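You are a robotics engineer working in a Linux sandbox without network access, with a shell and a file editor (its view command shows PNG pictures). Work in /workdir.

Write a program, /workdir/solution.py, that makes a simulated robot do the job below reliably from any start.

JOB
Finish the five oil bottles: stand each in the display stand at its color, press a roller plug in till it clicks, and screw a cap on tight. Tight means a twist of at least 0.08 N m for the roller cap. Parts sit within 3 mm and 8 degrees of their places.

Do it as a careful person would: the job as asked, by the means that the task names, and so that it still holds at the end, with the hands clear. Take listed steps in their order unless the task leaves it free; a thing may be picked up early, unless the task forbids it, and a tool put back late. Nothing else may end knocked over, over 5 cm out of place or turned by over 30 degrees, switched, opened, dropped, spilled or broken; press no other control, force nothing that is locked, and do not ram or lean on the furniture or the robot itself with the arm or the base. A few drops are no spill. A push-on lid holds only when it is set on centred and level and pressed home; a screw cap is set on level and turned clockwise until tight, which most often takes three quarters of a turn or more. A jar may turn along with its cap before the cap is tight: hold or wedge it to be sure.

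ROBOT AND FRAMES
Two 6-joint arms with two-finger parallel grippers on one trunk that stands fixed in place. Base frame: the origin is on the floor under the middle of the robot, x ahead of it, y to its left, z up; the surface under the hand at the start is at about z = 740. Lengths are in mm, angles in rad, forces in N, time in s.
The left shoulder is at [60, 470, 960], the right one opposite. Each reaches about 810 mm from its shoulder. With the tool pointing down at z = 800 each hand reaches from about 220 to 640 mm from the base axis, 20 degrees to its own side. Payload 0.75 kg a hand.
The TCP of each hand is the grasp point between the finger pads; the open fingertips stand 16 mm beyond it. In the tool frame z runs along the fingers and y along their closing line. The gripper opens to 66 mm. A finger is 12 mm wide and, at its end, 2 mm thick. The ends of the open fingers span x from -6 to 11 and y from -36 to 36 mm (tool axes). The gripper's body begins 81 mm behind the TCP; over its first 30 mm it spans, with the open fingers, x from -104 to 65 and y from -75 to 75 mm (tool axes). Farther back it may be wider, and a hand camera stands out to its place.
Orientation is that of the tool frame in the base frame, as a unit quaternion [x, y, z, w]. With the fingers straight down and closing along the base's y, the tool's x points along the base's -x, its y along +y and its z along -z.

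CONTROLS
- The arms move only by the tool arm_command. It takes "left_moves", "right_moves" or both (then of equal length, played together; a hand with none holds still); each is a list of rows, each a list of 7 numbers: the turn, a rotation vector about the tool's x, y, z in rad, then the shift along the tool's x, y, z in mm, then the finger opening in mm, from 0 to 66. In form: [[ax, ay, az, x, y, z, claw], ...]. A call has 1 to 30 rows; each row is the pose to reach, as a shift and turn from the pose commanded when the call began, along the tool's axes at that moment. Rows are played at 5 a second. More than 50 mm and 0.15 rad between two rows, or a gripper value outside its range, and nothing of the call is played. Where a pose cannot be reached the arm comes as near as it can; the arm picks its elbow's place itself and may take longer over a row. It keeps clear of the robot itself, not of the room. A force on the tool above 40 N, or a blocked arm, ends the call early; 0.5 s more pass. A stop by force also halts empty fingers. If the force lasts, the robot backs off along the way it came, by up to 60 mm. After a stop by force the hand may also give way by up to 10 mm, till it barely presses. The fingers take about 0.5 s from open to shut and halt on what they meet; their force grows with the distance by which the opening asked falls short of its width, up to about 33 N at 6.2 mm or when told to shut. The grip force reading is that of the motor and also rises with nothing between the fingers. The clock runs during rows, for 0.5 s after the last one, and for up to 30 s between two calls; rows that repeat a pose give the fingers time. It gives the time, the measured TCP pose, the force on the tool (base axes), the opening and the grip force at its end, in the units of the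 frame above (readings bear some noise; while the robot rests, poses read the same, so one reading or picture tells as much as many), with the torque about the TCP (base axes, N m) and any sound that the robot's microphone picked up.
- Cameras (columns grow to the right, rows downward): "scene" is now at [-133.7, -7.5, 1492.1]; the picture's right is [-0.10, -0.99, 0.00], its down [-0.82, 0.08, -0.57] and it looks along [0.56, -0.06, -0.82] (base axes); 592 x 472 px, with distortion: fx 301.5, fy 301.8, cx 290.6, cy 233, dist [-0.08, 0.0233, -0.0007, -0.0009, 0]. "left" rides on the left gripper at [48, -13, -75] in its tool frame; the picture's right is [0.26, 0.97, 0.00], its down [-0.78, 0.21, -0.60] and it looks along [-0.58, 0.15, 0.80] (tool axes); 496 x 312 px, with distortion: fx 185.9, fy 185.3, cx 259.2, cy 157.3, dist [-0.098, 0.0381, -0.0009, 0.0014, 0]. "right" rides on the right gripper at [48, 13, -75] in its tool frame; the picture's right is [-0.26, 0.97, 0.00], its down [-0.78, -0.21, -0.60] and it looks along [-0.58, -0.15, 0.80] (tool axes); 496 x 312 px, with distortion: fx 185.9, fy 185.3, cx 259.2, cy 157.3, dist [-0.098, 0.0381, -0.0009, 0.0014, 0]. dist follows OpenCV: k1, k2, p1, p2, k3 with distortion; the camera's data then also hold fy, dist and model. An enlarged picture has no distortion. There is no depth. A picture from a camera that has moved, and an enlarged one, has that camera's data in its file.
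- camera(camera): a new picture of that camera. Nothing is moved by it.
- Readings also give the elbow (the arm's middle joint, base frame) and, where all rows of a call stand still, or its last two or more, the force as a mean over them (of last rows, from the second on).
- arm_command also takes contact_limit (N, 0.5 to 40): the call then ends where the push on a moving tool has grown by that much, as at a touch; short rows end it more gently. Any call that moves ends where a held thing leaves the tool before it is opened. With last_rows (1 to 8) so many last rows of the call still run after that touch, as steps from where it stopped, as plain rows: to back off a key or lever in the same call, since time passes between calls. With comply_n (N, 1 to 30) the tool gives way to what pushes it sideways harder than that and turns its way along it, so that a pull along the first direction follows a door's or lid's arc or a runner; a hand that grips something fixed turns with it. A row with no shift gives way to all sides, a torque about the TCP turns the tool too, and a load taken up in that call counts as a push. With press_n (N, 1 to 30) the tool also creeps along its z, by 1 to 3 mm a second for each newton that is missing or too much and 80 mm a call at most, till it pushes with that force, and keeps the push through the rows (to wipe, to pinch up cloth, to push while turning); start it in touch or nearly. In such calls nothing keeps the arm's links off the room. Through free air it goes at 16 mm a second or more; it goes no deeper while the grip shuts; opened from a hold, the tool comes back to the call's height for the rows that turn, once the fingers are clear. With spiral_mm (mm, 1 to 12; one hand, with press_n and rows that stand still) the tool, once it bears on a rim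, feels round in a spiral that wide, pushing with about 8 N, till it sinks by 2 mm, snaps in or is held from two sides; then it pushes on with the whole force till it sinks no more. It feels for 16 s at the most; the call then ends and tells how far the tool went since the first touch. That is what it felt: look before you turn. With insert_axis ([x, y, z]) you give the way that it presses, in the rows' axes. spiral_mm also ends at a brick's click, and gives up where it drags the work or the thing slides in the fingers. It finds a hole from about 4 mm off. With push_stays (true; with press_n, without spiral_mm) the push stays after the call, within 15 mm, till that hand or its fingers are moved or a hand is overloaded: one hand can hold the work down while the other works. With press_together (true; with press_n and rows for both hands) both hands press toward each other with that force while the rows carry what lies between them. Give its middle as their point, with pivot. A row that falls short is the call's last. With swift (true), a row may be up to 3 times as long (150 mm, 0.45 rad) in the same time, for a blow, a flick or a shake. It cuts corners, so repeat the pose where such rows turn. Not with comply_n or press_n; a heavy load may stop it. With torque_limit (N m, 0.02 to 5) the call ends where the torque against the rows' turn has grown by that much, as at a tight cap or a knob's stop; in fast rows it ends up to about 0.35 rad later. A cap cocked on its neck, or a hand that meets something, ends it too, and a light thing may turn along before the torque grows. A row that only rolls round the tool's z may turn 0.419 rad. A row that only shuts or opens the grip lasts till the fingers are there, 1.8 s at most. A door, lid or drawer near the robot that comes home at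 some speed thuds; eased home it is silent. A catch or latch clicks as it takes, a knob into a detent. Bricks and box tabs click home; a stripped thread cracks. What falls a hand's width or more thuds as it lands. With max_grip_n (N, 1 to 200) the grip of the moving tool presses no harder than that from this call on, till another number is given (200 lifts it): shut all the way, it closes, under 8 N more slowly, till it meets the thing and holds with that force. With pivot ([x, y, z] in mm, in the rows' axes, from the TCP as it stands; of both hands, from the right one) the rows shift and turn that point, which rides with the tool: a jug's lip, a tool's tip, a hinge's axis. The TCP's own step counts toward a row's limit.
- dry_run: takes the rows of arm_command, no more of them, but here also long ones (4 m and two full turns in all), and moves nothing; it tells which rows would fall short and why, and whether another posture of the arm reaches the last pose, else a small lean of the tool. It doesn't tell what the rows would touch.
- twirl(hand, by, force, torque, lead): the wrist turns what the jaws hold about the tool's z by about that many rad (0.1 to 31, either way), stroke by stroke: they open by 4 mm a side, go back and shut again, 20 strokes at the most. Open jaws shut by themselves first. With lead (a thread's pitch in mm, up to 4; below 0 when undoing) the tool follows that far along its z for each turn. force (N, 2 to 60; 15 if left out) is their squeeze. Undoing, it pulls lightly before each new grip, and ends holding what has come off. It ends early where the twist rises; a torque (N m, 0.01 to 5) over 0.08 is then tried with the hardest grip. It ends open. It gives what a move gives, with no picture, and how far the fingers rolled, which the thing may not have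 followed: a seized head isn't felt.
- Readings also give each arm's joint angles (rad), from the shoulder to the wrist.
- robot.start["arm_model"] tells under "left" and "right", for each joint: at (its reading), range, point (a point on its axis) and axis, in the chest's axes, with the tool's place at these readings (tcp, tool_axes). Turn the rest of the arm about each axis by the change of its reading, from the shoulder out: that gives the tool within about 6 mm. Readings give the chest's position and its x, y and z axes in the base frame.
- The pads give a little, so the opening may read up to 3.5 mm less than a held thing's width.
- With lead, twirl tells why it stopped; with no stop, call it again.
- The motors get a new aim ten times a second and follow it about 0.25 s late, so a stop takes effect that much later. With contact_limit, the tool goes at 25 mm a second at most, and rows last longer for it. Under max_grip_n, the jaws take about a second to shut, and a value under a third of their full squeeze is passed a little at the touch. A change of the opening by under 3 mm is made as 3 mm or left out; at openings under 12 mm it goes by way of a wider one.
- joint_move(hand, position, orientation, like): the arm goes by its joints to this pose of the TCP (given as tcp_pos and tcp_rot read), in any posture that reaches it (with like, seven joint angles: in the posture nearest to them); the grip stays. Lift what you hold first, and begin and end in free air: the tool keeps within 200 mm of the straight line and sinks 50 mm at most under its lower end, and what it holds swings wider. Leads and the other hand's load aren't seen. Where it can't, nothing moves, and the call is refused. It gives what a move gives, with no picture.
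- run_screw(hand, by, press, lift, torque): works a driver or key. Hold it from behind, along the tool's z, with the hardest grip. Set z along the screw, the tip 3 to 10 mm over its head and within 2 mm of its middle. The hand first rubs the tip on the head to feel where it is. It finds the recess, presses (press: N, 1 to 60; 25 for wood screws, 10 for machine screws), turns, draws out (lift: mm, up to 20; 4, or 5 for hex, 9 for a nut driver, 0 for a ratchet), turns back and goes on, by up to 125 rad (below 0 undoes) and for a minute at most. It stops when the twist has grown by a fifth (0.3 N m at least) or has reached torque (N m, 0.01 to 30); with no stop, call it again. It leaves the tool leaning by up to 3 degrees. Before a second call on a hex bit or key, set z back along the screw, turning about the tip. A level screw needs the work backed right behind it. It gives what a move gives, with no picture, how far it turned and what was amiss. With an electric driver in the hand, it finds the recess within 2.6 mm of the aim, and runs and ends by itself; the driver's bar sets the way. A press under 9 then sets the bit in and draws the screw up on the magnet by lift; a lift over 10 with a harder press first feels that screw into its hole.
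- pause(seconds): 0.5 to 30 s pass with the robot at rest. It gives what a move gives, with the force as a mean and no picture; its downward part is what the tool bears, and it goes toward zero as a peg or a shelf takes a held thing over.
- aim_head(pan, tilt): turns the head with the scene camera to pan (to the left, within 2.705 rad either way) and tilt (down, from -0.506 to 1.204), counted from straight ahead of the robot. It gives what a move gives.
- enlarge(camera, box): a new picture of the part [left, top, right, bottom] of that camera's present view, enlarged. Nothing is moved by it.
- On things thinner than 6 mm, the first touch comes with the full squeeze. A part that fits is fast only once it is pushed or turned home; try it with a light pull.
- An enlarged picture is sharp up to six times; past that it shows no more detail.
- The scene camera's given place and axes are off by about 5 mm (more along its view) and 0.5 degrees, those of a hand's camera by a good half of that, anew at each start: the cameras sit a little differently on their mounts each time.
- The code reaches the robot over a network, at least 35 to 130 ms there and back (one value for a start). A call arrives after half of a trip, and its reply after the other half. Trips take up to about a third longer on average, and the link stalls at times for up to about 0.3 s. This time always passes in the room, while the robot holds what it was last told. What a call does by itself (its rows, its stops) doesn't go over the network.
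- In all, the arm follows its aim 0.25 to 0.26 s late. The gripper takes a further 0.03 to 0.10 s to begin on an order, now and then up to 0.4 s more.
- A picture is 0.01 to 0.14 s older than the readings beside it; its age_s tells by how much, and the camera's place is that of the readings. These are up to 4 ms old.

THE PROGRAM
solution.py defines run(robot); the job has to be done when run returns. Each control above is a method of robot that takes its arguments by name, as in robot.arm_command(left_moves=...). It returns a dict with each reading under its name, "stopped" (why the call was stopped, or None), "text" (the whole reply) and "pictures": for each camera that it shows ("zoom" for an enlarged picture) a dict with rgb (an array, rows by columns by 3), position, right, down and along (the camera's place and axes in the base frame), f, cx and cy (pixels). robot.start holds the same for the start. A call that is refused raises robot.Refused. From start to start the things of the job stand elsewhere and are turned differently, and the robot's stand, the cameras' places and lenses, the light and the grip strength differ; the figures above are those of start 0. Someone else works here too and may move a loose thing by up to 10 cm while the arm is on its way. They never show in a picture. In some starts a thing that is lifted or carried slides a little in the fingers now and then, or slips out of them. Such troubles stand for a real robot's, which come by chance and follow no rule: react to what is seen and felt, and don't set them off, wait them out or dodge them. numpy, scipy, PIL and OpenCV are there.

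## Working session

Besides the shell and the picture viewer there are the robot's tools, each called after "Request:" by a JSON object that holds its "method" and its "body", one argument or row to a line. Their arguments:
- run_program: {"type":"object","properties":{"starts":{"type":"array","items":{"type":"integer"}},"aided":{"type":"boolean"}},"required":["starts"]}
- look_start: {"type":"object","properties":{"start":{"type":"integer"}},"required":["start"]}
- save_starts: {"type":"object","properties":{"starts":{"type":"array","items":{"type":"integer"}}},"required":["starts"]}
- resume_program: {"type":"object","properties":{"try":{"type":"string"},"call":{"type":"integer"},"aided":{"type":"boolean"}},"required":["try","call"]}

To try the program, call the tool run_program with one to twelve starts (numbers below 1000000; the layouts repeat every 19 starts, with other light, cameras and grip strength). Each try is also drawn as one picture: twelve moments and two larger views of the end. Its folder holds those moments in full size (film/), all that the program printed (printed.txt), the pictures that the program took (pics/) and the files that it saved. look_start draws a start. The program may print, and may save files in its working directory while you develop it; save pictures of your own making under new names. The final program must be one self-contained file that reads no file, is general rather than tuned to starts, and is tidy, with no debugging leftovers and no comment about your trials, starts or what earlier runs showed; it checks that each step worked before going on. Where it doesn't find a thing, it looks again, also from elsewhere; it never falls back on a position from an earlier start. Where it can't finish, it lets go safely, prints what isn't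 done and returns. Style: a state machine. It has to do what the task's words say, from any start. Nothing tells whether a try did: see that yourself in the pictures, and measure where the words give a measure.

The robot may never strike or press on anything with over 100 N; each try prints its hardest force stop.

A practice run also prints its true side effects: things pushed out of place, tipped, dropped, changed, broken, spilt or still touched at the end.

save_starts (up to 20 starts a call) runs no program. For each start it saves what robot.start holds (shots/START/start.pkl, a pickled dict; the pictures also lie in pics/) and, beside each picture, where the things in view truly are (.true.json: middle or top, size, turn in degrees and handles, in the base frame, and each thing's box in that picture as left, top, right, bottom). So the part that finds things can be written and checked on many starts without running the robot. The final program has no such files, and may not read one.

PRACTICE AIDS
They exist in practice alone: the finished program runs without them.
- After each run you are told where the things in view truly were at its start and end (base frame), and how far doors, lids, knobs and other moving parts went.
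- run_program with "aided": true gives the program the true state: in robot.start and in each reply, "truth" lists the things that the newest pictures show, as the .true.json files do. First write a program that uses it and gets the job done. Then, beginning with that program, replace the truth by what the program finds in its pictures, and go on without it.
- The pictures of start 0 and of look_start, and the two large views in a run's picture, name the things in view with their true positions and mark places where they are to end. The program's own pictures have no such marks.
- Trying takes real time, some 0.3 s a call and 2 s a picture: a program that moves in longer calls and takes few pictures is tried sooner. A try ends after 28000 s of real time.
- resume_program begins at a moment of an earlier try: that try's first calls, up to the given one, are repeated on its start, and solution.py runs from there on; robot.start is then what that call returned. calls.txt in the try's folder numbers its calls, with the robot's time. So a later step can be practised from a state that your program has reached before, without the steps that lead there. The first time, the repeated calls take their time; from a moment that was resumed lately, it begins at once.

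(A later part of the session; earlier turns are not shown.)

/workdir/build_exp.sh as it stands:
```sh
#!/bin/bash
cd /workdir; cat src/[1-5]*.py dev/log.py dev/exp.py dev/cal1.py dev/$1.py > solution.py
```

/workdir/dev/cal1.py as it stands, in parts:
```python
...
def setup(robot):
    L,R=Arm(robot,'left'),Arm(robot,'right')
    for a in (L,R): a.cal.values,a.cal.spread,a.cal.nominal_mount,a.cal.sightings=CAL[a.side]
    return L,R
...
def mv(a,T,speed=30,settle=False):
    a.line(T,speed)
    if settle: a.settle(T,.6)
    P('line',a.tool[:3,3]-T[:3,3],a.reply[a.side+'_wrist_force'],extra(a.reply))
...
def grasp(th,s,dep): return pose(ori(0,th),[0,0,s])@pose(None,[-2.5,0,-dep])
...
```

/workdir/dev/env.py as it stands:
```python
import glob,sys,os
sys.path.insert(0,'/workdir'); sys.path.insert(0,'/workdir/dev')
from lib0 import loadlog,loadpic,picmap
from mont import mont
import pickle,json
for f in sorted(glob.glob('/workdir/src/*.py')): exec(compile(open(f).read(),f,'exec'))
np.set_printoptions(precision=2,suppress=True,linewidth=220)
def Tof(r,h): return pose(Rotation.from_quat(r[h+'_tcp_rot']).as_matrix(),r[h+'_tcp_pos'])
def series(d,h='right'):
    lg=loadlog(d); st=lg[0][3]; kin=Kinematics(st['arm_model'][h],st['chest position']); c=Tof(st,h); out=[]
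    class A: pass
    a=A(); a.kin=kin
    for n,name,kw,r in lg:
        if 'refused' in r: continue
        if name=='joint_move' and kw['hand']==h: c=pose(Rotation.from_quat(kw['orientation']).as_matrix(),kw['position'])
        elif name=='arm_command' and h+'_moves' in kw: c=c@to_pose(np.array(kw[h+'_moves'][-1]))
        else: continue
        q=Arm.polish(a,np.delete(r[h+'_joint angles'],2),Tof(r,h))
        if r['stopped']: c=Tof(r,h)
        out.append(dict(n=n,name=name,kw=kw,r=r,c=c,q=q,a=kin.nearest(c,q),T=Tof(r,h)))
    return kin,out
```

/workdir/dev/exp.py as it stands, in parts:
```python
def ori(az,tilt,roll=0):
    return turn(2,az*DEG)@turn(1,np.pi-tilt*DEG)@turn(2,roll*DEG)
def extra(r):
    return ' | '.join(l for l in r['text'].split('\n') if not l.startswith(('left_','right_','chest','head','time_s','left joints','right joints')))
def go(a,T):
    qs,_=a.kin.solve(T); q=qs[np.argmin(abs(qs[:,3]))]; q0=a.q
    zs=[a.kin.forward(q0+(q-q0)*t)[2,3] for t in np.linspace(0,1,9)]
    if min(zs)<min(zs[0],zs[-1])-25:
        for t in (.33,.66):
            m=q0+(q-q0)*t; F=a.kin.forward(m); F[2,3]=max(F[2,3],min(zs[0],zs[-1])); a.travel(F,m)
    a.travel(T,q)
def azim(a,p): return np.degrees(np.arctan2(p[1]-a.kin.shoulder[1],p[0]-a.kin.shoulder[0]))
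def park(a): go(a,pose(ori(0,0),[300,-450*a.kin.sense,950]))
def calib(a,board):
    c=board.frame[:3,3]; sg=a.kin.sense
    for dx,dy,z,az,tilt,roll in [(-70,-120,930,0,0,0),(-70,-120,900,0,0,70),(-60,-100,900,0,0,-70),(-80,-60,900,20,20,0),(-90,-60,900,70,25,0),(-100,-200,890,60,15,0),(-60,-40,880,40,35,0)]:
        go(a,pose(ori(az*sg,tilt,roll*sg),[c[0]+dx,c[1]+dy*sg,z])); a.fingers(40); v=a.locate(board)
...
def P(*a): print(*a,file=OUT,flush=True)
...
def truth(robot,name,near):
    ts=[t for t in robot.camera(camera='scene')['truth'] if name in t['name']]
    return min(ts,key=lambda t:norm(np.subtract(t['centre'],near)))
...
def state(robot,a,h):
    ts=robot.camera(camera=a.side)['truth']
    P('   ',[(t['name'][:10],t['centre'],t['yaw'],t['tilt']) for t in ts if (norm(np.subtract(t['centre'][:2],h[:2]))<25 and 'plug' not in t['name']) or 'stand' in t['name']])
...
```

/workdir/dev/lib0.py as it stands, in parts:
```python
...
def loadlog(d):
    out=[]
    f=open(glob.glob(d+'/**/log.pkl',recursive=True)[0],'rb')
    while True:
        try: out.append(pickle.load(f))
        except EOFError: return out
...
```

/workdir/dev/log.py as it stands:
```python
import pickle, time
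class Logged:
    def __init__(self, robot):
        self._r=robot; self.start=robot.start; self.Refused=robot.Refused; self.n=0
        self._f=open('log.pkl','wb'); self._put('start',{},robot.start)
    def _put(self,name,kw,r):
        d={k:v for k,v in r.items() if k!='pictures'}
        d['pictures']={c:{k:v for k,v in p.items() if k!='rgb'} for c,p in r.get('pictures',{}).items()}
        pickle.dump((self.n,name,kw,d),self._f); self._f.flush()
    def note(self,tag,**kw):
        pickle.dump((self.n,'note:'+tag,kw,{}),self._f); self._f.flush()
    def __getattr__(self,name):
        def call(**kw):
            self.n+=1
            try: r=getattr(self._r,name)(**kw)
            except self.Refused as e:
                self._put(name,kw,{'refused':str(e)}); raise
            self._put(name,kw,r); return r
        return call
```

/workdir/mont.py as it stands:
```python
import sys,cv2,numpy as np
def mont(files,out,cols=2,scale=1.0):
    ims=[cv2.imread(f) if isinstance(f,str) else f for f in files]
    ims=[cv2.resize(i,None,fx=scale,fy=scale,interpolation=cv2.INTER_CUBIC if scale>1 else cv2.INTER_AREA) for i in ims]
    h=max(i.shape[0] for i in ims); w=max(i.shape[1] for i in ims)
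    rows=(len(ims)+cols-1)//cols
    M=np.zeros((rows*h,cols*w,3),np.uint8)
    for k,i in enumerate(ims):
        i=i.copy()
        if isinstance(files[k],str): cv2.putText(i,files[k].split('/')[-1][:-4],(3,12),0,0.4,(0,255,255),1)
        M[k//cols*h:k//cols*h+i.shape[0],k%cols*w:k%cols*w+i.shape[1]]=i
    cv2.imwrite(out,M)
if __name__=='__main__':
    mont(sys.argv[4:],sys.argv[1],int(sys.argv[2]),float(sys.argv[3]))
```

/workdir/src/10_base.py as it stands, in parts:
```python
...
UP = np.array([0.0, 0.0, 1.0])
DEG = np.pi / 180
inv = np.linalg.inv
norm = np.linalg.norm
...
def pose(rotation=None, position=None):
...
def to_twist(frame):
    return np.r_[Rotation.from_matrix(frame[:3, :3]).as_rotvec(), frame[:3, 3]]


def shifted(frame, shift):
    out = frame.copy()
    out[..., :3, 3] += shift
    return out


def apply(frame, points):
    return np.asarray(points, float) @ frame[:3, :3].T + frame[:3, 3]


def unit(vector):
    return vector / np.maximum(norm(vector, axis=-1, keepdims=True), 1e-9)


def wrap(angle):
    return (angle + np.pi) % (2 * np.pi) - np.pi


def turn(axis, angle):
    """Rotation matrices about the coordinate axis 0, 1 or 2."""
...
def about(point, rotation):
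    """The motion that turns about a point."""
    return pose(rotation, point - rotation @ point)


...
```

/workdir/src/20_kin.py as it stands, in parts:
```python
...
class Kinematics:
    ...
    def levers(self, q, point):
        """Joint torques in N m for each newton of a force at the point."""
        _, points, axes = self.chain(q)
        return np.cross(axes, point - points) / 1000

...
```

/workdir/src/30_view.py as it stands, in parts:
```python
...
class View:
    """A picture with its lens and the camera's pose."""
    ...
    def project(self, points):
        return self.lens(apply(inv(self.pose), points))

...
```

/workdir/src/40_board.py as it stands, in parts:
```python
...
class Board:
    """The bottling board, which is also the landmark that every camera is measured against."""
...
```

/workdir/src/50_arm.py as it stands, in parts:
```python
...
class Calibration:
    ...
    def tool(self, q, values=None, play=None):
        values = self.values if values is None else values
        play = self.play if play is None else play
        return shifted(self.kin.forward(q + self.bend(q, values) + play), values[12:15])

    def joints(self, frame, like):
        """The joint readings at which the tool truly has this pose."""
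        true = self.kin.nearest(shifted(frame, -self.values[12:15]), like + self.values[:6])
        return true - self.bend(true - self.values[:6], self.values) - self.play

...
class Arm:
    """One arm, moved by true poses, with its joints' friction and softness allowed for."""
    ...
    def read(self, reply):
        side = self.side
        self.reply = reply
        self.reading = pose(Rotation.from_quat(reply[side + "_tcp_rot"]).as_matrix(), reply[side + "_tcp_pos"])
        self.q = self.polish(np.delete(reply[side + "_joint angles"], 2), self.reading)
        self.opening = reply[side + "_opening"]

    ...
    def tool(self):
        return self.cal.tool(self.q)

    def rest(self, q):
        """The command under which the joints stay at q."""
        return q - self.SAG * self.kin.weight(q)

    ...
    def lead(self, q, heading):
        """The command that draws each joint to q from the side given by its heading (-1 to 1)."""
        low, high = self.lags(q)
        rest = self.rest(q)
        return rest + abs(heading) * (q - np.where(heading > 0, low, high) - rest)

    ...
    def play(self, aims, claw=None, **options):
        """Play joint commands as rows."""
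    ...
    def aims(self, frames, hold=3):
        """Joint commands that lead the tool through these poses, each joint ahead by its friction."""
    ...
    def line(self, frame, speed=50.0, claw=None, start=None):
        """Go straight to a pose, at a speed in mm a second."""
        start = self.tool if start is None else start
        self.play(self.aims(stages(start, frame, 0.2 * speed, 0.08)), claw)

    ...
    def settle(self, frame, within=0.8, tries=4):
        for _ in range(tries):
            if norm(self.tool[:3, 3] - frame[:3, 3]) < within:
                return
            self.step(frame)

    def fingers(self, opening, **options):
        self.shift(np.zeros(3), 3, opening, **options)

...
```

```bash
cd /workdir && python3 - <<'E'
s=open('dev/cal1.py').read().split('\n')
open('dev/caldata.py','w').write('\n'.join(s[:2])+'\n'); open('dev/cal1.py','w').write('\n'.join(s[2:]))
E
sed -i 's#dev/cal1.py#dev/caldata.py dev/cal1.py#' build_exp.sh; ls runs/024_start1; python3 - <<'E'
exec(open('/workdir/dev/env.py').read())
lg=loadlog('/workdir/runs/023_start1')
for n,name,kw,r in lg[::-1]:
    if name=='camera' and kw['camera']=='scene':
        for t in r['truth']: print(t['name'],t['centre'],t['yaw'],t['tilt'])
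        print(r['truth'][0]); break
E
```

```text
calls.txt
film
film.png
log.pkl
out.txt
pics
printed.txt
solution.py
lavender blend bottle [308.0, 154.0, 783.0] 16.0 0
mint blend bottle [498.0, 38.0, 791.0] -12.0 0
rose blend bottle [497.0, -9.0, 791.0] -155.0 0
lemon blend bottle [497.0, -56.0, 791.0] -106.0 0
juniper blend bottle [410.0, 189.0, 783.0] 103.0 0
roller plug [370.0, -64.0, 756.0] -65.0 93
roller cap [426.0, -158.0, 759.0] -6.0 89
roller cap [498.0, 38.0, 829.0] -96.0 0
roller plug [327.0, -191.0, 756.0] -21.0 93
roller cap [532.0, -261.0, 765.0] 1.0 0
roller plug [406.0, -210.0, 756.0] 88.0 93
roller cap [529.0, -192.0, 759.0] -27.0 89
roller plug [352.0, -345.0, 747.0] -125.0 93
roller cap [594.0, -251.0, 750.0] 88.0 89
{'name': 'lavender blend bottle', 'centre': [308.0, 154.0, 783.0], 'size': [20.0, 20.0, 69.0], 'yaw': 16.0, 'tilt': 0, 'foot_top_z': [749.0, 818.0]}
```

View /workdir/start0/pics/000_scene.png

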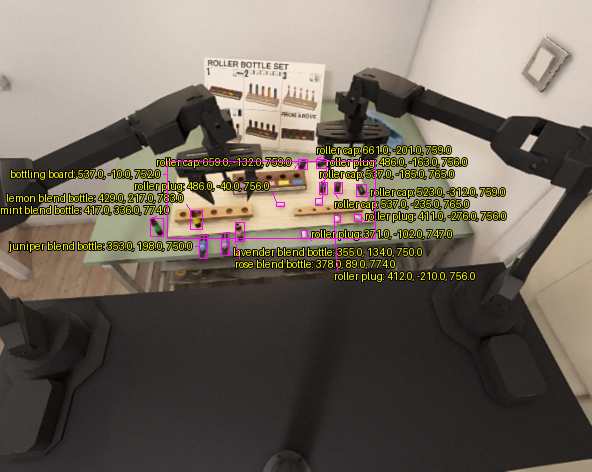

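```bash
cd /workdir && cat > dev/e11.py <<'E'
def roll(a,ang,f,lim,n=10):
    q0=a.q.copy(); p0=a.tool[:3,3]
    base=a.rest(q0)+a.kin.levers(q0+a.cal.values[:6],p0)@(-f*UP)/a.STIFFNESS
    if f: base=base+a.lead(q0,np.clip(a.kin.levers(q0,p0)@(-f*UP),-1,1))-a.rest(q0)
    d=np.r_[0,0,0,0,0,a.kin.sense*ang*DEG]
    a.play([base]*2); m0=a.reply[a.side+'_ft_torque']
    try: a.play([base+d*(k+1)/n for k in range(n)],**({'torque_limit':lim} if lim else {}))
    except Trouble: pass
    P('f',f,'lim',lim,'turned %.1f'%((a.q-q0)[5]/DEG),a.tool[:3,3]-p0,m0,a.reply[a.side+'_ft_torque'],a.reply[a.side+'_wrist_force'],extra(a.reply))
    a.play([a.rest(np.r_[q0[:5],a.q[5]])]*2)
def run(robot):
    robot=Logged(robot); L,R=setup(robot); np.set_printoptions(formatter={'float':lambda x:'%4.1f'%x})
    G=grasp(35,23,9)
    h=np.array([497.5,38.3,814]); az=azim(R,h)
    g=pose(turn(2,(az+15)*DEG),h)@G
    go(R,shifted(g,[0,0,50])); R.fingers(31); mv(R,g,30,True); R.fingers(0); g=R.tool; mv(R,shifted(g,[0,0,100]))
    g2=shifted(g,[-1,-141,0]); mv(R,shifted(g2,[0,0,100])); mv(R,shifted(g2,[0,0,26]),30,True); mv(R,shifted(g2,[0,0,1]),15); R.fingers(31); mv(R,shifted(g2,[0,0,50]))
    t=truth(robot,'cap',[497,-103,829]); P(t); h=np.r_[t['centre'][:2],814]
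    g=pose(ori(60,0),h+[0,0,26])
    go(R,shifted(g,[0,0,40])); mv(R,g,20,True); P(R.q)
    for f,lims in ((0,(.02,0)),(4,(.02,.04,.08)),(8,(.02,.04,.08)),(12,(.02,.04,.08,.12)),(16,(.02,.04,.08,.12,0))):
      for lim in lims:
        if f: R.fingers(0)
        roll(R,40,f,lim)
        R.fingers(31); state(robot,R,h)
        d=to_twist(R.tool@inv(g))[2]
        R.play(R.aims([about(h,turn(2,d*k/6))@g for k in range(5,-1,-1)]))
E
./build_exp.sh e11
```

```text
(no output)
```

Request:
{"method": "resume_program", "body": {
  "try": "runs/023_start1",
  "call": 363,
  "aided": true
}}

```text
start 1: the program ran to its end; ended at 761 s after 140 calls; force stops 0; side effects: none; picture: runs/025_start1/film.png
truly, at the start (base frame, mm): lavender blend bottle middle [308.0, 154.0, 783.0], turned 16.0 degrees; mint blend bottle middle [405.0, 263.0, 783.0], turned 121.0 degrees; rose blend bottle middle [380.0, 6.0, 783.0], turned -163.0 degrees; lemon blend bottle middle [331.0, 240.0, 783.0], turned -94.0 degrees; juniper blend bottle middle [410.0, 189.0, 783.0], turned 103.0 degrees; roller plug middle [370.0, -64.0, 756.0], turned -65.0 degrees; roller cap middle [426.0, -158.0, 759.0], turned -6.0 degrees; roller plug middle [397.0, -116.0, 756.0], turned -97.0 degrees; roller cap middle [437.0, -235.0, 765.0], turned 0.0 degrees; roller plug middle [327.0, -191.0, 756.0], turned -21.0 degrees; roller cap middle [437.0, -285.0, 765.0], turned 0.0 degrees; roller plug middle [406.0, -210.0, 756.0], turned 88.0 degrees; roller cap middle [529.0, -192.0, 759.0], turned -27.0 degrees; roller plug middle [352.0, -345.0, 747.0], turned -125.0 degrees; roller cap middle [594.0, -251.0, 750.0], turned 88.0 degrees; display stand middle [482.0,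 -10.0, 763.0], turned -90.0 degrees
truly, at the end (base frame, mm): lavender blend bottle middle [308.0, 154.0, 783.0], turned 16.0 degrees; mint blend bottle middle [499.0, -101.0, 791.0], turned -4.0 degrees; rose blend bottle middle [499.0, -7.0, 791.0], turned -154.0 degrees; lemon blend bottle middle [499.0, -54.0, 791.0], turned -105.0 degrees; juniper blend bottle middle [410.0, 189.0, 783.0], turned 103.0 degrees; roller plug middle [370.0, -64.0, 756.0], turned -65.0 degrees; roller cap middle [426.0, -158.0, 759.0], turned -6.0 degrees; roller cap middle [499.0, -101.0, 829.0], turned -88.0 degrees; roller plug middle [327.0, -191.0, 756.0], turned -21.0 degrees; roller cap middle [532.0, -261.0, 765.0], turned 1.0 degrees; roller plug middle [406.0, -210.0, 756.0], turned 88.0 degrees; roller cap middle [529.0, -192.0, 759.0], turned -27.0 degrees; roller plug middle [352.0, -345.0, 747.0], turned -125.0 degrees; roller cap middle [594.0, -251.0, 750.0], turned 88.0 degrees; display stand middle [491.0, -7.0, 763.0], turned -90.0 degrees; bottling board middle [437.0, -10.0, 752.0], turned -90.0 degrees
```

```bash
cd /workdir && d=$(ls -d runs/* | tail -1); cut -c1-260 $d/out.txt; tail -1 $d/calls.txt
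```

```text
line [-0.7 -1.1 -2.1] [-0.6, -1.2, -5.5] 
line [ 0.5 -0.1 -1.6] [-1.2, -1.7, -7.9] 
line [-1.1  0.3 -2.0] [13.0, 9.5, -0.8] 
line [ 0.2 -0.5 -0.2] [3.5, 2.2, 4.3] 
line [-0.5  0.1 -0.6] [3.4, 1.2, 3.9] 
line [ 0.0 -0.5 -0.1] [-0.7, -1.1, -7.4] 
{'name': 'roller cap', 'centre': [496.0, -102.0, 829.0], 'size': [22.0, 21.0, 32.0], 'yaw': -96.0, 'tilt': 0, 'foot_top_z': [813.0, 845.0]}
line [ 2.5  1.4  3.0] [16.5, 14.0, -1.0] 
[ 0.7  0.9  0.8 -0.0  1.3 -0.3]
f 0 lim 0.02 turned 39.7 [ 0.1  0.0  1.8] [0.11, -0.2, -0.01] [0.21, -0.1, 0.02] [-5.8, -6.1, -1.1] 
    [('mint blend', [496.0, -102.0, 791.0], -12.0, 0), ('roller cap', [496.0, -102.0, 829.0], -96.0, 0), ('display st', [489.0, -9.0, 763.0], -91.0, 0)]
f 0 lim 0 turned 39.4 [-1.3 -0.6 -1.6] [0.0, 0.09, 0.03] [0.11, -0.22, 0.09] [-6.2, -6.9, -1.9] 
    [('mint blend', [496.0, -102.0, 791.0], -12.0, 0), ('roller cap', [496.0, -102.0, 829.0], -96.0, 0), ('display st', [489.0, -9.0, 763.0], -91.0, 0)]
f 4 lim 0.02 turned 6.8 [-0.7  0.4 -1.2] [0.16, -0.16, 0.06] [-0.19, 0.35, -0.05] [12.9, 10.8, 5.3] stopped in row 3 (right hand): the torque grew by the amount asked; the commanded pose is now the measured one
    [('mint blend', [498.0, -103.0, 791.0], -16.0, 0), ('roller cap', [498.0, -103.0, 829.0], -100.0, 0), ('display st', [490.0, -9.0, 763.0], -90.0, 0)]
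f 4 lim 0.04 turned 39.2 [ 0.6 -1.1 -0.5] [-0.11, 0.31, -0.03] [-0.16, 0.23, 0.0] [9.3, 7.9, 4.0] 
    [('mint blend', [497.0, -102.0, 791.0], -55.0, 0), ('roller cap', [497.0, -102.0, 829.0], -139.0, 0), ('display st', [490.0, -9.0, 763.0], -90.0, 0)]
f 4 lim 0.08 turned 39.4 [ 0.4 -1.5  0.4] [-0.09, 0.24, -0.08] [-0.19, 0.25, 0.02] [5.2, 3.5, 2.7] 
    [('mint blend', [498.0, -102.0, 791.0], -95.0, 0), ('roller cap', [498.0, -102.0, 829.0], -179.0, 0), ('display st', [490.0, -8.0, 763.0], -90.0, 0)]
f 8 lim 0.02 turned 8.5 [ 0.1 -0.9 -0.1] [0.15, -0.1, -0.04] [-0.16, 0.35, -0.03] [8.9, 8.1, 4.0] stopped in row 3 (right hand): the torque grew by the amount asked; the commanded pose is now the measured one
    [('mint blend', [498.0, -102.0, 791.0], -104.0, 0), ('roller cap', [498.0, -102.0, 829.0], 172.0, 0), ('display st', [490.0, -8.0, 763.0], -90.0, 0)]
f 8 lim 0.04 turned 12.7 [-0.0 -0.9  0.1] [0.26, -0.21, -0.03] [-0.19, 0.36, -0.04] [8.8, 7.7, 4.9] stopped in row 4 (right hand): the torque grew by the amount asked; the commanded pose is now the measured one
    [('mint blend', [498.0, -102.0, 791.0], -117.0, 0), ('roller cap', [498.0, -102.0, 829.0], 159.0, 0), ('display st', [490.0, -8.0, 763.0], -90.0, 0)]
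f 8 lim 0.08 turned 39.1 [ 0.7 -1.9 -0.1] [0.26, -0.25, -0.04] [0.17, -0.2, 0.07] [-3.0, -4.0, 5.5] 
    [('mint blend', [498.0, -102.0, 791.0], -154.0, 0), ('roller cap', [498.0, -102.0, 829.0], 122.0, 0), ('display st', [490.0, -8.0, 763.0], -90.0, 0)]
f 12 lim 0.02 turned 9.1 [-0.7 -0.3 -0.5] [0.02, 0.0, -0.01] [-0.19, 0.33, -0.1] [8.6, 7.4, 3.3] stopped in row 4 (right hand): the torque grew by the amount asked; the commanded pose is now the measured one
    [('mint blend', [498.0, -102.0, 791.0], -162.0, 0), ('roller cap', [498.0, -102.0, 829.0], 114.0, 0), ('display st', [490.0, -8.0, 763.0], -90.0, 0)]
f 12 lim 0.04 turned 10.4 [ 0.0 -0.8 -0.1] [0.21, -0.13, -0.01] [-0.18, 0.36, -0.1] [9.9, 9.1, 4.8] stopped in row 4 (right hand): the torque grew by the amount asked; the commanded pose is now the measured one
    [('mint blend', [499.0, -102.0, 791.0], -172.0, 0), ('roller cap', [499.0, -102.0, 829.0], 104.0, 0), ('display st', [490.0, -8.0, 763.0], -90.0, 0)]
f 12 lim 0.08 turned 38.6 [-0.4 -1.1 -0.6] [0.05, 0.09, -0.01] [0.09, -0.08, 0.06] [-3.6, -3.0, 9.2] 
    [('mint blend', [499.0, -102.0, 791.0], 149.0, 0), ('roller cap', [499.0, -102.0, 829.0], 65.0, 0), ('display st', [491.0, -8.0, 763.0], -90.0, 0)]
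f 12 lim 0.12 turned 39.0 [ 0.2 -1.5 -0.9] [-0.1, 0.2, -0.03] [-0.06, 0.02, 0.07] [2.7, 0.8, 9.1] 
    [('mint blend', [498.0, -102.0, 791.0], 110.0, 0), ('roller cap', [498.0, -102.0, 829.0], 26.0, 0), ('display st', [490.0, -8.0, 763.0], -90.0, 0)]
f 16 lim 0.02 turned 1.9 [-0.2 -0.2 -0.3] [-0.01, 0.24, -0.06] [-0.14, 0.3, -0.08] [8.3, 6.4, 4.9] stopped in row 3 (right hand): the torque grew by the amount asked; the commanded pose is now the measured one
    [('mint blend', [498.0, -102.0, 791.0], 107.0, 0), ('roller cap', [498.0, -102.0, 829.0], 23.0, 0), ('display st', [490.0, -8.0, 763.0], -90.0, 0)]
f 16 lim 0.04 turned 1.8 [-0.3 -0.2 -0.4] [0.2, -0.27, -0.06] [-0.16, 0.38, -0.08] [8.2, 7.5, 4.6] stopped in row 3 (right hand): the torque grew by the amount asked; the commanded pose is now the measured one
    [('mint blend', [499.0, -101.0, 791.0], 107.0, 0), ('roller cap', [499.0, -101.0, 829.0], 23.0, 0), ('display st', [491.0, -8.0, 763.0], -90.0, 0)]
f 16 lim 0.08 turned 38.9 [ 0.3 -1.2 -0.5] [0.14, -0.22, -0.03] [-0.01, 0.14, 0.08] [3.1, -0.1, 15.4] 
    [('mint blend', [499.0, -101.0, 791.0], 69.0, 0), ('roller cap', [499.0, -101.0, 829.0], -15.0, 0), ('display st', [491.0, -8.0, 763.0], -90.0, 0)]
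f 16 lim 0.12 turned 38.6 [ 0.3 -0.8 -0.8] [-0.14, 0.32, -0.07] [-0.09, 0.2, 0.09] [8.6, 7.3, 18.0] 
    [('mint blend', [499.0, -101.0, 791.0], 33.0, 0), ('roller cap', [499.0, -101.0, 829.0], -51.0, 0), ('display st', [491.0, -7.0, 763.0], -90.0, 0)]
f 16 lim 0 turned 39.1 [-0.0 -1.2 -0.5] [-0.08, 0.32, -0.04] [-0.19, 0.27, 0.05] [11.6, 10.2, 17.4] 
    [('mint blend', [499.0, -101.0, 791.0], -4.0, 0), ('roller cap', [499.0, -101.0, 829.0], -88.0, 0), ('display st', [491.0, -7.0, 763.0], -90.0, 0)]
503 760.8 s arm_command
```

```bash
cd /workdir && cat >> dev/exp.py <<'E'
def rel(robot,a,h):
    ts=robot.camera(camera=a.side)['truth']
    g=lambda k:min([t for t in ts if k in t['name']] or [dict(centre=[0,0,0],yaw=0,tilt=-1)],key=lambda t:norm(np.subtract(t['centre'][:2],h[:2])))
    b,c,s=g('bottle'),g('cap'),g('stand')
    P('      rel %d bottle %d tilt %d cap %s stand %s %d'%(wrap((c['yaw']-b['yaw'])*DEG)/DEG,b['yaw'],b['tilt'],c['centre'],s['centre'],s['yaw']))
    return np.array(c['centre'])
def wedge(a,h,pt,ang,f,F,al,ex,lim,n=12,sg=1):
    T0=a.tool; p0=apply(T0,pt); r=unit((h-a.kin.shoulder)*[1,1,0]); t=np.cross(UP,r)*a.kin.sense*sg
    ax=np.cross(UP,t); c=np.r_[p0[:2],767]
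    W=about(c,Rotation.from_rotvec(ax*al*DEG).as_matrix())@about(p0,Rotation.from_rotvec(ax*ex*DEG).as_matrix())
    frames=[W@about(p0,turn(2,-ang*DEG*k/n))@T0 for k in range(n+1)]
    path=[a.q]
    for X in frames: path.append(a.cal.joints(X,path[-1]))
    path=path[1:]; aims=[]
    for q,dq in zip(path,np.gradient(path,axis=0)):
        tq=a.kin.levers(q+a.cal.values[:6],p0)@(-f*UP+F*t)
        aims.append(a.lead(q,np.clip(dq/.002+tq/1.0,-1,1))+tq/a.STIFFNESS)
    a.play(aims[:1]*3); m0=a.reply[a.side+'_ft_torque']; d0=apply(a.tool,pt)-p0
    try: a.play(aims[1:],**({'torque_limit':lim} if lim else {}))
    except Trouble: pass
    d1=apply(a.tool,pt)-p0; B=np.array([r,t,UP])
    P('f',f,'F',F,'al',al,ex,'lim',lim,'turned %.1f'%(to_twist(a.tool@inv(T0))[2]/DEG),B@d0,B@d1,'t6 %.2f'%(np.dot(a.reply[a.side+'_ft_torque'],a.reading[:3,2])),'STOP' if a.reply['stopped'] else '',extra(a.reply)[-40:] if 'heard' in a.reply['text'] else '')
    back=shifted(about(p0,turn(2,to_twist(a.tool@inv(T0))[2]))@T0,[0,0,d1[2]])
    a.play([a.rest(a.cal.joints(back,a.q))]*2)
E
cat > dev/e12.py <<'E'
def run(robot):
    robot=Logged(robot); L,R=setup(robot); np.set_printoptions(formatter={'float':lambda x:'%4.1f'%x})
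    h=np.array([499,-101,814.])
    for f,F,al,ex,lims in ((6,0,3,6,(.06,.08,.1)),(6,2,3,0,(.06,.08,.1)),(10,2,3,3,(.08,.1,.12)),(10,4,3,0,(.08,.1,.12,.15)),(10,4,3,4,(.1,.12,.15,.2))):
      for lim in lims:
        h[:2]=rel(robot,R,h)[:2]; g=pose(ori(60,0),h+[0,0,26])
        R.line(g); R.settle(g,1.0,2); R.fingers(0)
        wedge(R,h,[2.5,0,2],40,f,F,al,ex,lim)
        R.fingers(31)
    rel(robot,R,h)
E
./build_exp.sh e12
```

```text
(no output)
```

Request:
{"method": "resume_program", "body": {
  "try": "runs/025_start1",
  "call": 503,
  "aided": true
}}

```text
start 1: the program ran to its end; ended at 1004 s after 156 calls; force stops 0; side effects: none; picture: runs/026_start1/film.png
truly, at the start (base frame, mm): lavender blend bottle middle [308.0, 154.0, 783.0], turned 16.0 degrees; mint blend bottle middle [405.0, 263.0, 783.0], turned 121.0 degrees; rose blend bottle middle [380.0, 6.0, 783.0], turned -163.0 degrees; lemon blend bottle middle [331.0, 240.0, 783.0], turned -94.0 degrees; juniper blend bottle middle [410.0, 189.0, 783.0], turned 103.0 degrees; roller plug middle [370.0, -64.0, 756.0], turned -65.0 degrees; roller cap middle [426.0, -158.0, 759.0], turned -6.0 degrees; roller plug middle [397.0, -116.0, 756.0], turned -97.0 degrees; roller cap middle [437.0, -235.0, 765.0], turned 0.0 degrees; roller plug middle [327.0, -191.0, 756.0], turned -21.0 degrees; roller cap middle [437.0, -285.0, 765.0], turned 0.0 degrees; roller plug middle [406.0, -210.0, 756.0], turned 88.0 degrees; roller cap middle [529.0, -192.0, 759.0], turned -27.0 degrees; roller plug middle [352.0, -345.0, 747.0], turned -125.0 degrees; roller cap middle [594.0, -251.0, 750.0], turned 88.0 degrees; display stand middle [482.0, -10.0, 763.0], turned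 -90.0 degrees
truly, at the end (base frame, mm): lavender blend bottle middle [308.0, 154.0, 783.0], turned 16.0 degrees; mint blend bottle middle [500.0, -99.0, 791.0], turned 176.0 degrees; rose blend bottle middle [499.0, -5.0, 791.0], turned -153.0 degrees; lemon blend bottle middle [499.0, -53.0, 791.0], turned -105.0 degrees; juniper blend bottle middle [410.0, 189.0, 783.0], turned 103.0 degrees; roller plug middle [370.0, -63.0, 756.0], turned -65.0 degrees; roller cap middle [426.0, -158.0, 759.0], turned -6.0 degrees; roller cap middle [500.0, -99.0, 829.0], turned 81.0 degrees; roller plug middle [327.0, -190.0, 756.0], turned -21.0 degrees; roller cap middle [532.0, -261.0, 765.0], turned 1.0 degrees; roller plug middle [406.0, -210.0, 756.0], turned 88.0 degrees; roller cap middle [529.0, -192.0, 759.0], turned -27.0 degrees; roller plug middle [352.0, -345.0, 747.0], turned -125.0 degrees; roller cap middle [594.0, -251.0, 750.0], turned 88.0 degrees; display stand middle [491.0, -5.0, 763.0], turned -89.0 degrees; bottling board middle [437.0, -10.0, 752.0], turned -90.0 degrees
```

```bash
cd /workdir && d=$(ls -d runs/* | tail -1); cut -c1-200 $d/out.txt; tail -1 $d/calls.txt
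```

```text
      rel -84 bottle -4 tilt 0 cap [499.0, -101.0, 829.0] stand [491.0, -7.0, 763.0] -90
f 6 F 0 al 3 6 lim 0.06 turned -19.2 [-0.7  7.4 -0.3] [-0.0  7.1 -0.4] t6 0.04 STOP 
      rel -86 bottle -18 tilt 0 cap [499.0, -102.0, 829.0] stand [491.0, -8.0, 763.0] -90
f 6 F 0 al 3 6 lim 0.08 turned -39.0 [-1.6  6.1  0.4] [-1.6  5.9 -0.7] t6 -0.14  
      rel -88 bottle -54 tilt 0 cap [504.0, -105.0, 829.0] stand [494.0, -11.0, 763.0] -89
f 6 F 0 al 3 6 lim 0.1 turned -38.9 [-1.6  5.7  0.2] [-0.0  5.3 -0.4] t6 -0.13  
      rel -93 bottle -87 tilt 0 cap [507.0, -108.0, 829.0] stand [496.0, -14.0, 763.0] -88
f 6 F 2 al 3 0 lim 0.06 turned -38.8 [-0.6  6.0  0.1] [-1.0  7.3 -0.1] t6 -0.07  
      rel -93 bottle -126 tilt 0 cap [506.0, -108.0, 829.0] stand [495.0, -13.0, 763.0] -89
f 6 F 2 al 3 0 lim 0.08 turned -39.4 [-0.2  5.3  0.1] [-1.5  7.3 -0.1] t6 -0.05  
      rel -93 bottle -167 tilt 0 cap [505.0, -107.0, 829.0] stand [494.0, -13.0, 763.0] -89
f 6 F 2 al 3 0 lim 0.1 turned -39.2 [-1.1  6.2  0.1] [-1.6  6.9 -0.1] t6 -0.07  
      rel -94 bottle 153 tilt 0 cap [502.0, -106.0, 829.0] stand [493.0, -12.0, 763.0] -89
f 10 F 2 al 3 3 lim 0.08 turned -9.8 [-0.6  8.5 -0.1] [-0.6  8.5 -0.1] t6 0.04 STOP 
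      rel -93 bottle 143 tilt 0 cap [502.0, -106.0, 829.0] stand [493.0, -12.0, 763.0] -89
f 10 F 2 al 3 3 lim 0.1 turned -38.7 [-0.4  7.7 -0.1] [-1.2  7.8 -0.6] t6 -0.14  
      rel -94 bottle 114 tilt 0 cap [502.0, -106.0, 829.0] stand [493.0, -12.0, 763.0] -89
f 10 F 2 al 3 3 lim 0.12 turned -38.9 [-0.4  7.2 -0.0] [-1.1  8.9 -0.0] t6 -0.10  
      rel -93 bottle 77 tilt 0 cap [502.0, -105.0, 829.0] stand [493.0, -12.0, 763.0] -89
f 10 F 4 al 3 0 lim 0.08 turned -28.0 [-0.2  5.1  0.2] [-0.1  7.4 -0.1] t6 0.05 STOP 
      rel -93 bottle 53 tilt 0 cap [500.0, -106.0, 829.0] stand [492.0, -11.0, 763.0] -90
f 10 F 4 al 3 0 lim 0.1 turned -38.8 [-0.2  4.9 -0.5] [-1.6  8.1 -0.4] t6 -0.04  
      rel -94 bottle 13 tilt 0 cap [501.0, -105.0, 829.0] stand [492.0, -11.0, 763.0] -90
f 10 F 4 al 3 0 lim 0.12 turned -38.8 [-0.2  8.1 -0.2] [-0.9  9.8 -0.6] t6 -0.06  
      rel -94 bottle -26 tilt 0 cap [499.0, -103.0, 829.0] stand [491.0, -9.0, 763.0] -90
f 10 F 4 al 3 0 lim 0.15 turned -39.1 [-0.8  9.1 -0.0] [-1.4  9.7 -0.0] t6 -0.06  
      rel -93 bottle -65 tilt 0 cap [501.0, -100.0, 829.0] stand [491.0, -6.0, 763.0] -89
f 10 F 4 al 3 4 lim 0.1 turned -22.3 [-0.6  9.3  0.1] [-2.0 10.1  0.1] t6 0.02 STOP 
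      rel -95 bottle -83 tilt 0 cap [500.0, -100.0, 829.0] stand [491.0, -6.0, 763.0] -89
f 10 F 4 al 3 4 lim 0.12 turned -38.4 [-0.4  9.8 -1.4] [ 0.2  9.7 -1.7] t6 -0.10  
      rel -94 bottle -118 tilt 0 cap [500.0, -100.0, 829.0] stand [491.0, -6.0, 763.0] -89
f 10 F 4 al 3 4 lim 0.15 turned -38.4 [-0.2  9.6 -0.2] [-0.3  9.9 -0.9] t6 -0.13  
      rel -95 bottle -151 tilt 0 cap [500.0, -100.0, 829.0] stand [491.0, -6.0, 763.0] -89
f 10 F 4 al 3 4 lim 0.2 turned -38.7 [ 0.5  8.6 -0.3] [ 0.2 10.3 -0.6] t6 -0.07  
      rel -95 bottle 176 tilt 0 cap [500.0, -99.0, 829.0] stand [491.0, -5.0, 763.0] -89
659 1003.5 s camera
```

```bash
cd /workdir && python3 - <<'E'
s=open('dev/exp.py').read()
s=s.replace("    back=shifted(about(p0,turn(2,to_twist","    if not lim: rel(a.robot,a,h)\n    back=shifted(about(p0,turn(2,to_twist")
open('dev/exp.py','w').write(s)
E
cat > dev/e12.py <<'E'
def run(robot):
    robot=Logged(robot); L,R=setup(robot); np.set_printoptions(formatter={'float':lambda x:'%4.1f'%x})
    h=np.array([497.5,38.3,814]); az=azim(R,h); G=grasp(40,24,9); pt=apply(inv(G),[0,0,24])
    g=pose(turn(2,(az+20)*DEG),h)@G
    go(R,shifted(g,[0,0,50])); R.fingers(31)
    for f,F,al,ex,lims in ((10,1,6,2,(0,.04,.06)),(10,1,7,5,(0,.06,.08)),(10,1,9,6,(0,.06,.08,.1)),(10,1,11,7,(0,.08,.1,.12))):
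      for lim in lims:
        h[:2]=rel(robot,R,h)[:2]; g=pose(turn(2,(az+20)*DEG),h)@G
        R.line(g); R.settle(g,1.0,2); R.fingers(0)
        wedge(R,h,pt,40,f,F,al,ex,lim,n=8)
        R.fingers(31)
    rel(robot,R,h)
E
./build_exp.sh e12
```

```text
(no output)
```

Request:
{"method": "resume_program", "body": {
  "try": "runs/023_start1",
  "call": 363,
  "aided": true
}}

```text
start 1: the program crashed; ended at 641 s after 67 calls; force stops 0; side effects: roller cap1 is still touched; picture: runs/027_start1/film.png
truly, at the start (base frame, mm): lavender blend bottle middle [308.0, 154.0, 783.0], turned 16.0 degrees; mint blend bottle middle [405.0, 263.0, 783.0], turned 121.0 degrees; rose blend bottle middle [380.0, 6.0, 783.0], turned -163.0 degrees; lemon blend bottle middle [331.0, 240.0, 783.0], turned -94.0 degrees; juniper blend bottle middle [410.0, 189.0, 783.0], turned 103.0 degrees; roller plug middle [370.0, -64.0, 756.0], turned -65.0 degrees; roller cap middle [426.0, -158.0, 759.0], turned -6.0 degrees; roller plug middle [397.0, -116.0, 756.0], turned -97.0 degrees; roller cap middle [437.0, -235.0, 765.0], turned 0.0 degrees; roller plug middle [327.0, -191.0, 756.0], turned -21.0 degrees; roller cap middle [437.0, -285.0, 765.0], turned 0.0 degrees; roller plug middle [406.0, -210.0, 756.0], turned 88.0 degrees; roller cap middle [529.0, -192.0, 759.0], turned -27.0 degrees; roller plug middle [352.0, -345.0, 747.0], turned -125.0 degrees; roller cap middle [594.0, -251.0, 750.0], turned 88.0 degrees; display stand middle [482.0, -10.0, 763.0], turned -90.0 degrees
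truly, at the end (base frame, mm): lavender blend bottle middle [308.0, 154.0, 783.0], turned 16.0 degrees; mint blend bottle middle [482.0, 50.0, 792.0], turned -105.0 degrees; rose blend bottle middle [486.0, 4.0, 791.0], turned -151.0 degrees; lemon blend bottle middle [488.0, -43.0, 791.0], turned -102.0 degrees; juniper blend bottle middle [410.0, 189.0, 783.0], turned 103.0 degrees; roller plug middle [370.0, -64.0, 756.0], turned -65.0 degrees; roller cap middle [426.0, -158.0, 759.0], turned -6.0 degrees; roller cap middle [480.0, 49.0, 830.0], turned 159.0 degrees; roller plug middle [327.0, -190.0, 756.0], turned -21.0 degrees; roller plug middle [406.0, -210.0, 756.0], turned 88.0 degrees; roller cap middle [529.0, -192.0, 759.0], turned -27.0 degrees; roller plug middle [352.0, -345.0, 747.0], turned -125.0 degrees; display stand middle [478.0, 4.0, 763.0], turned -87.0 degrees; bottling board middle [437.0, -10.0, 752.0], turned -90.0 degrees; bottle leaflet middle [714.0, 7.0, 873.0], turned -84.0 degrees
Traceback (most recent call last):
  File "solution.py", line 712, in run
    wedge(R,h,pt,40,f,F,al,ex,lim,n=8)
    ~~~~~^^^^^^^^^^^^^^^^^^^^^^^^^^^^^
  File "solution.py", line 681, in wedge
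    a.play([a.rest(a.cal.joints(back,a.q))]*2)
    ~~~~~~^^^^^^^^^^^^^^^^^^^^^^^^^^^^^^^^^^^^
  File "solution.py", line 476, in play
    self.finish(reply, frames[-1])
    ~~~~~~~~~~~^^^^^^^^^^^^^^^^^^^
  File "solution.py", line 482, in finish
    raise Trouble(f"the {self.side} arm stopped: {reply['stopped']}")
<run_path>.Trouble: the right arm stopped: stopped in row 3 (right hand): the held thing left the tool; the commanded pose is now the measured one
```

```bash
cd /workdir && d=$(ls -d runs/* | tail -1); cut -c1-200 $d/out.txt; tail -1 $d/calls.txt
```

```text
      rel -84 bottle -12 tilt 0 cap [498.0, 38.0, 829.0] stand [489.0, -9.0, 763.0] -91
f 10 F 1 al 6 2 lim 0 turned -39.6 [ 0.7  7.6 -0.3] [ 0.7  7.6 -3.2] t6 0.02  
      rel -95 bottle -20 tilt 6 cap [492.0, 42.0, 830.0] stand [489.0, -9.0, 763.0] -91
      rel -95 bottle -20 tilt 0 cap [498.0, 38.0, 829.0] stand [489.0, -9.0, 763.0] -91
f 10 F 1 al 6 2 lim 0.04 turned -5.6 [ 1.6  7.8 -0.8] [ 0.3  8.5 -0.9] t6 0.01 STOP 
      rel -95 bottle -18 tilt 0 cap [497.0, 39.0, 829.0] stand [489.0, -8.0, 763.0] -90
f 10 F 1 al 6 2 lim 0.06 turned -3.0 [ 2.6  9.3 -1.2] [ 2.4  7.9  0.4] t6 -0.06 STOP 
      rel -95 bottle -15 tilt 0 cap [495.0, 40.0, 829.0] stand [488.0, -7.0, 763.0] -90
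f 10 F 1 al 7 5 lim 0 turned -40.3 [ 1.8 10.3 -1.3] [ 2.4  5.6 -0.6] t6 -0.10  
      rel -95 bottle -39 tilt 6 cap [491.0, 45.0, 830.0] stand [488.0, -7.0, 763.0] -90
      rel -95 bottle -37 tilt 0 cap [491.0, 43.0, 829.0] stand [485.0, -4.0, 763.0] -89
f 10 F 1 al 7 5 lim 0.06 turned -40.3 [ 2.4  9.3 -1.4] [ 2.8  5.3 -0.9] t6 -0.14  
      rel -95 bottle -66 tilt 0 cap [487.0, 47.0, 829.0] stand [481.0, 0.0, 763.0] -88
f 10 F 1 al 7 5 lim 0.08 turned -39.8 [ 1.2 10.4 -1.5] [ 2.3  5.7 -1.1] t6 -0.19  
      rel -95 bottle -99 tilt 0 cap [483.0, 51.0, 829.0] stand [478.0, 4.0, 763.0] -87
f 10 F 1 al 9 6 lim 0 turned -40.2 [ 1.7 11.9 -1.6] [ 2.6  6.8 -0.4] t6 -0.12  
      rel -95 bottle -108 tilt 6 cap [478.0, 54.0, 830.0] stand [478.0, 4.0, 763.0] -87
430 640.9 s arm_command
```

```bash
cd /workdir && cat dump.py; python3 - <<'E'
import json,glob,numpy as np,pickle
names={}
for s in range(19):
    t=json.load(open(f'/workdir/shots/{s}/pics/000_scene.true.json'))
    t=t if isinstance(t,list) else t.get('things',t)
    b=[x for x in t if 'board' in x['name']][0]; c=np.array(b['centre'])
    st=pickle.load(open(f'/workdir/shots/{s}/start.pkl','rb'))
    o=[(x['name'],(np.array(x['centre'])-c*[1,1,0]).tolist(),x['size'],x['yaw']) for x in t if not any(k in x['name'] for k in('blend','roller','board','stand'))]
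    print(s,c[:2],o,st['head pan, tilt'])
print(st['arm_model']['right']['range'])
E
cat > dev/e13.py <<'E'
def run(robot):
    robot=Logged(robot); L,R=Arm(robot,'left'),Arm(robot,'right')
    park(L); park(R)
    r=robot.camera(camera='scene'); v=View(r['pictures']['scene'])
    c=np.r_[[t for t in r['truth'] if 'board' in t['name']][0]['centre'][:2],749]
    for dx in (-130,90):
        for dy in (290,0,-290):
            u=v.project(c+[dx,dy,10]); robot.enlarge(camera='scene',box=[u[0]-59,u[1]-47,u[0]+59,u[1]+47])
    board=Board(pose(None,c))
    for a in (L,R):
        try: calib(a,board)
        except Trouble as e: P(e)
        park(a); P(a.cal.values[:6]/DEG,len(a.cal.sightings))
E
./build_exp.sh e13
```

```text
import json,sys,pickle
for s in range(19):
    th={}
    for c in ['scene','left','right']:
        for t in json.load(open(f'shots/{s}/pics/000_{c}.true.json'))['things']:
            th[(t['name'],tuple(t['centre']))]=t
    print('--',s)
    for k in sorted(th):
        t=th[k]
        ex={a:b for a,b in t.items() if a not in('name','centre','size','yaw','tilt','foot_top_z','box')}
        print(' ',t['name'].replace(' blend','').replace('roller ',''),[int(x) for x in t['centre']],int(t['yaw']),t['tilt'],t['size'] if 'stand' in t['name'] else '',ex or '',end=';')
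    print()
0 [537. -10.] [] [-0.103, 0.967]
Traceback (most recent call last):
  File "<stdin>", line 6, in <module>
IndexError: list index out of range
```

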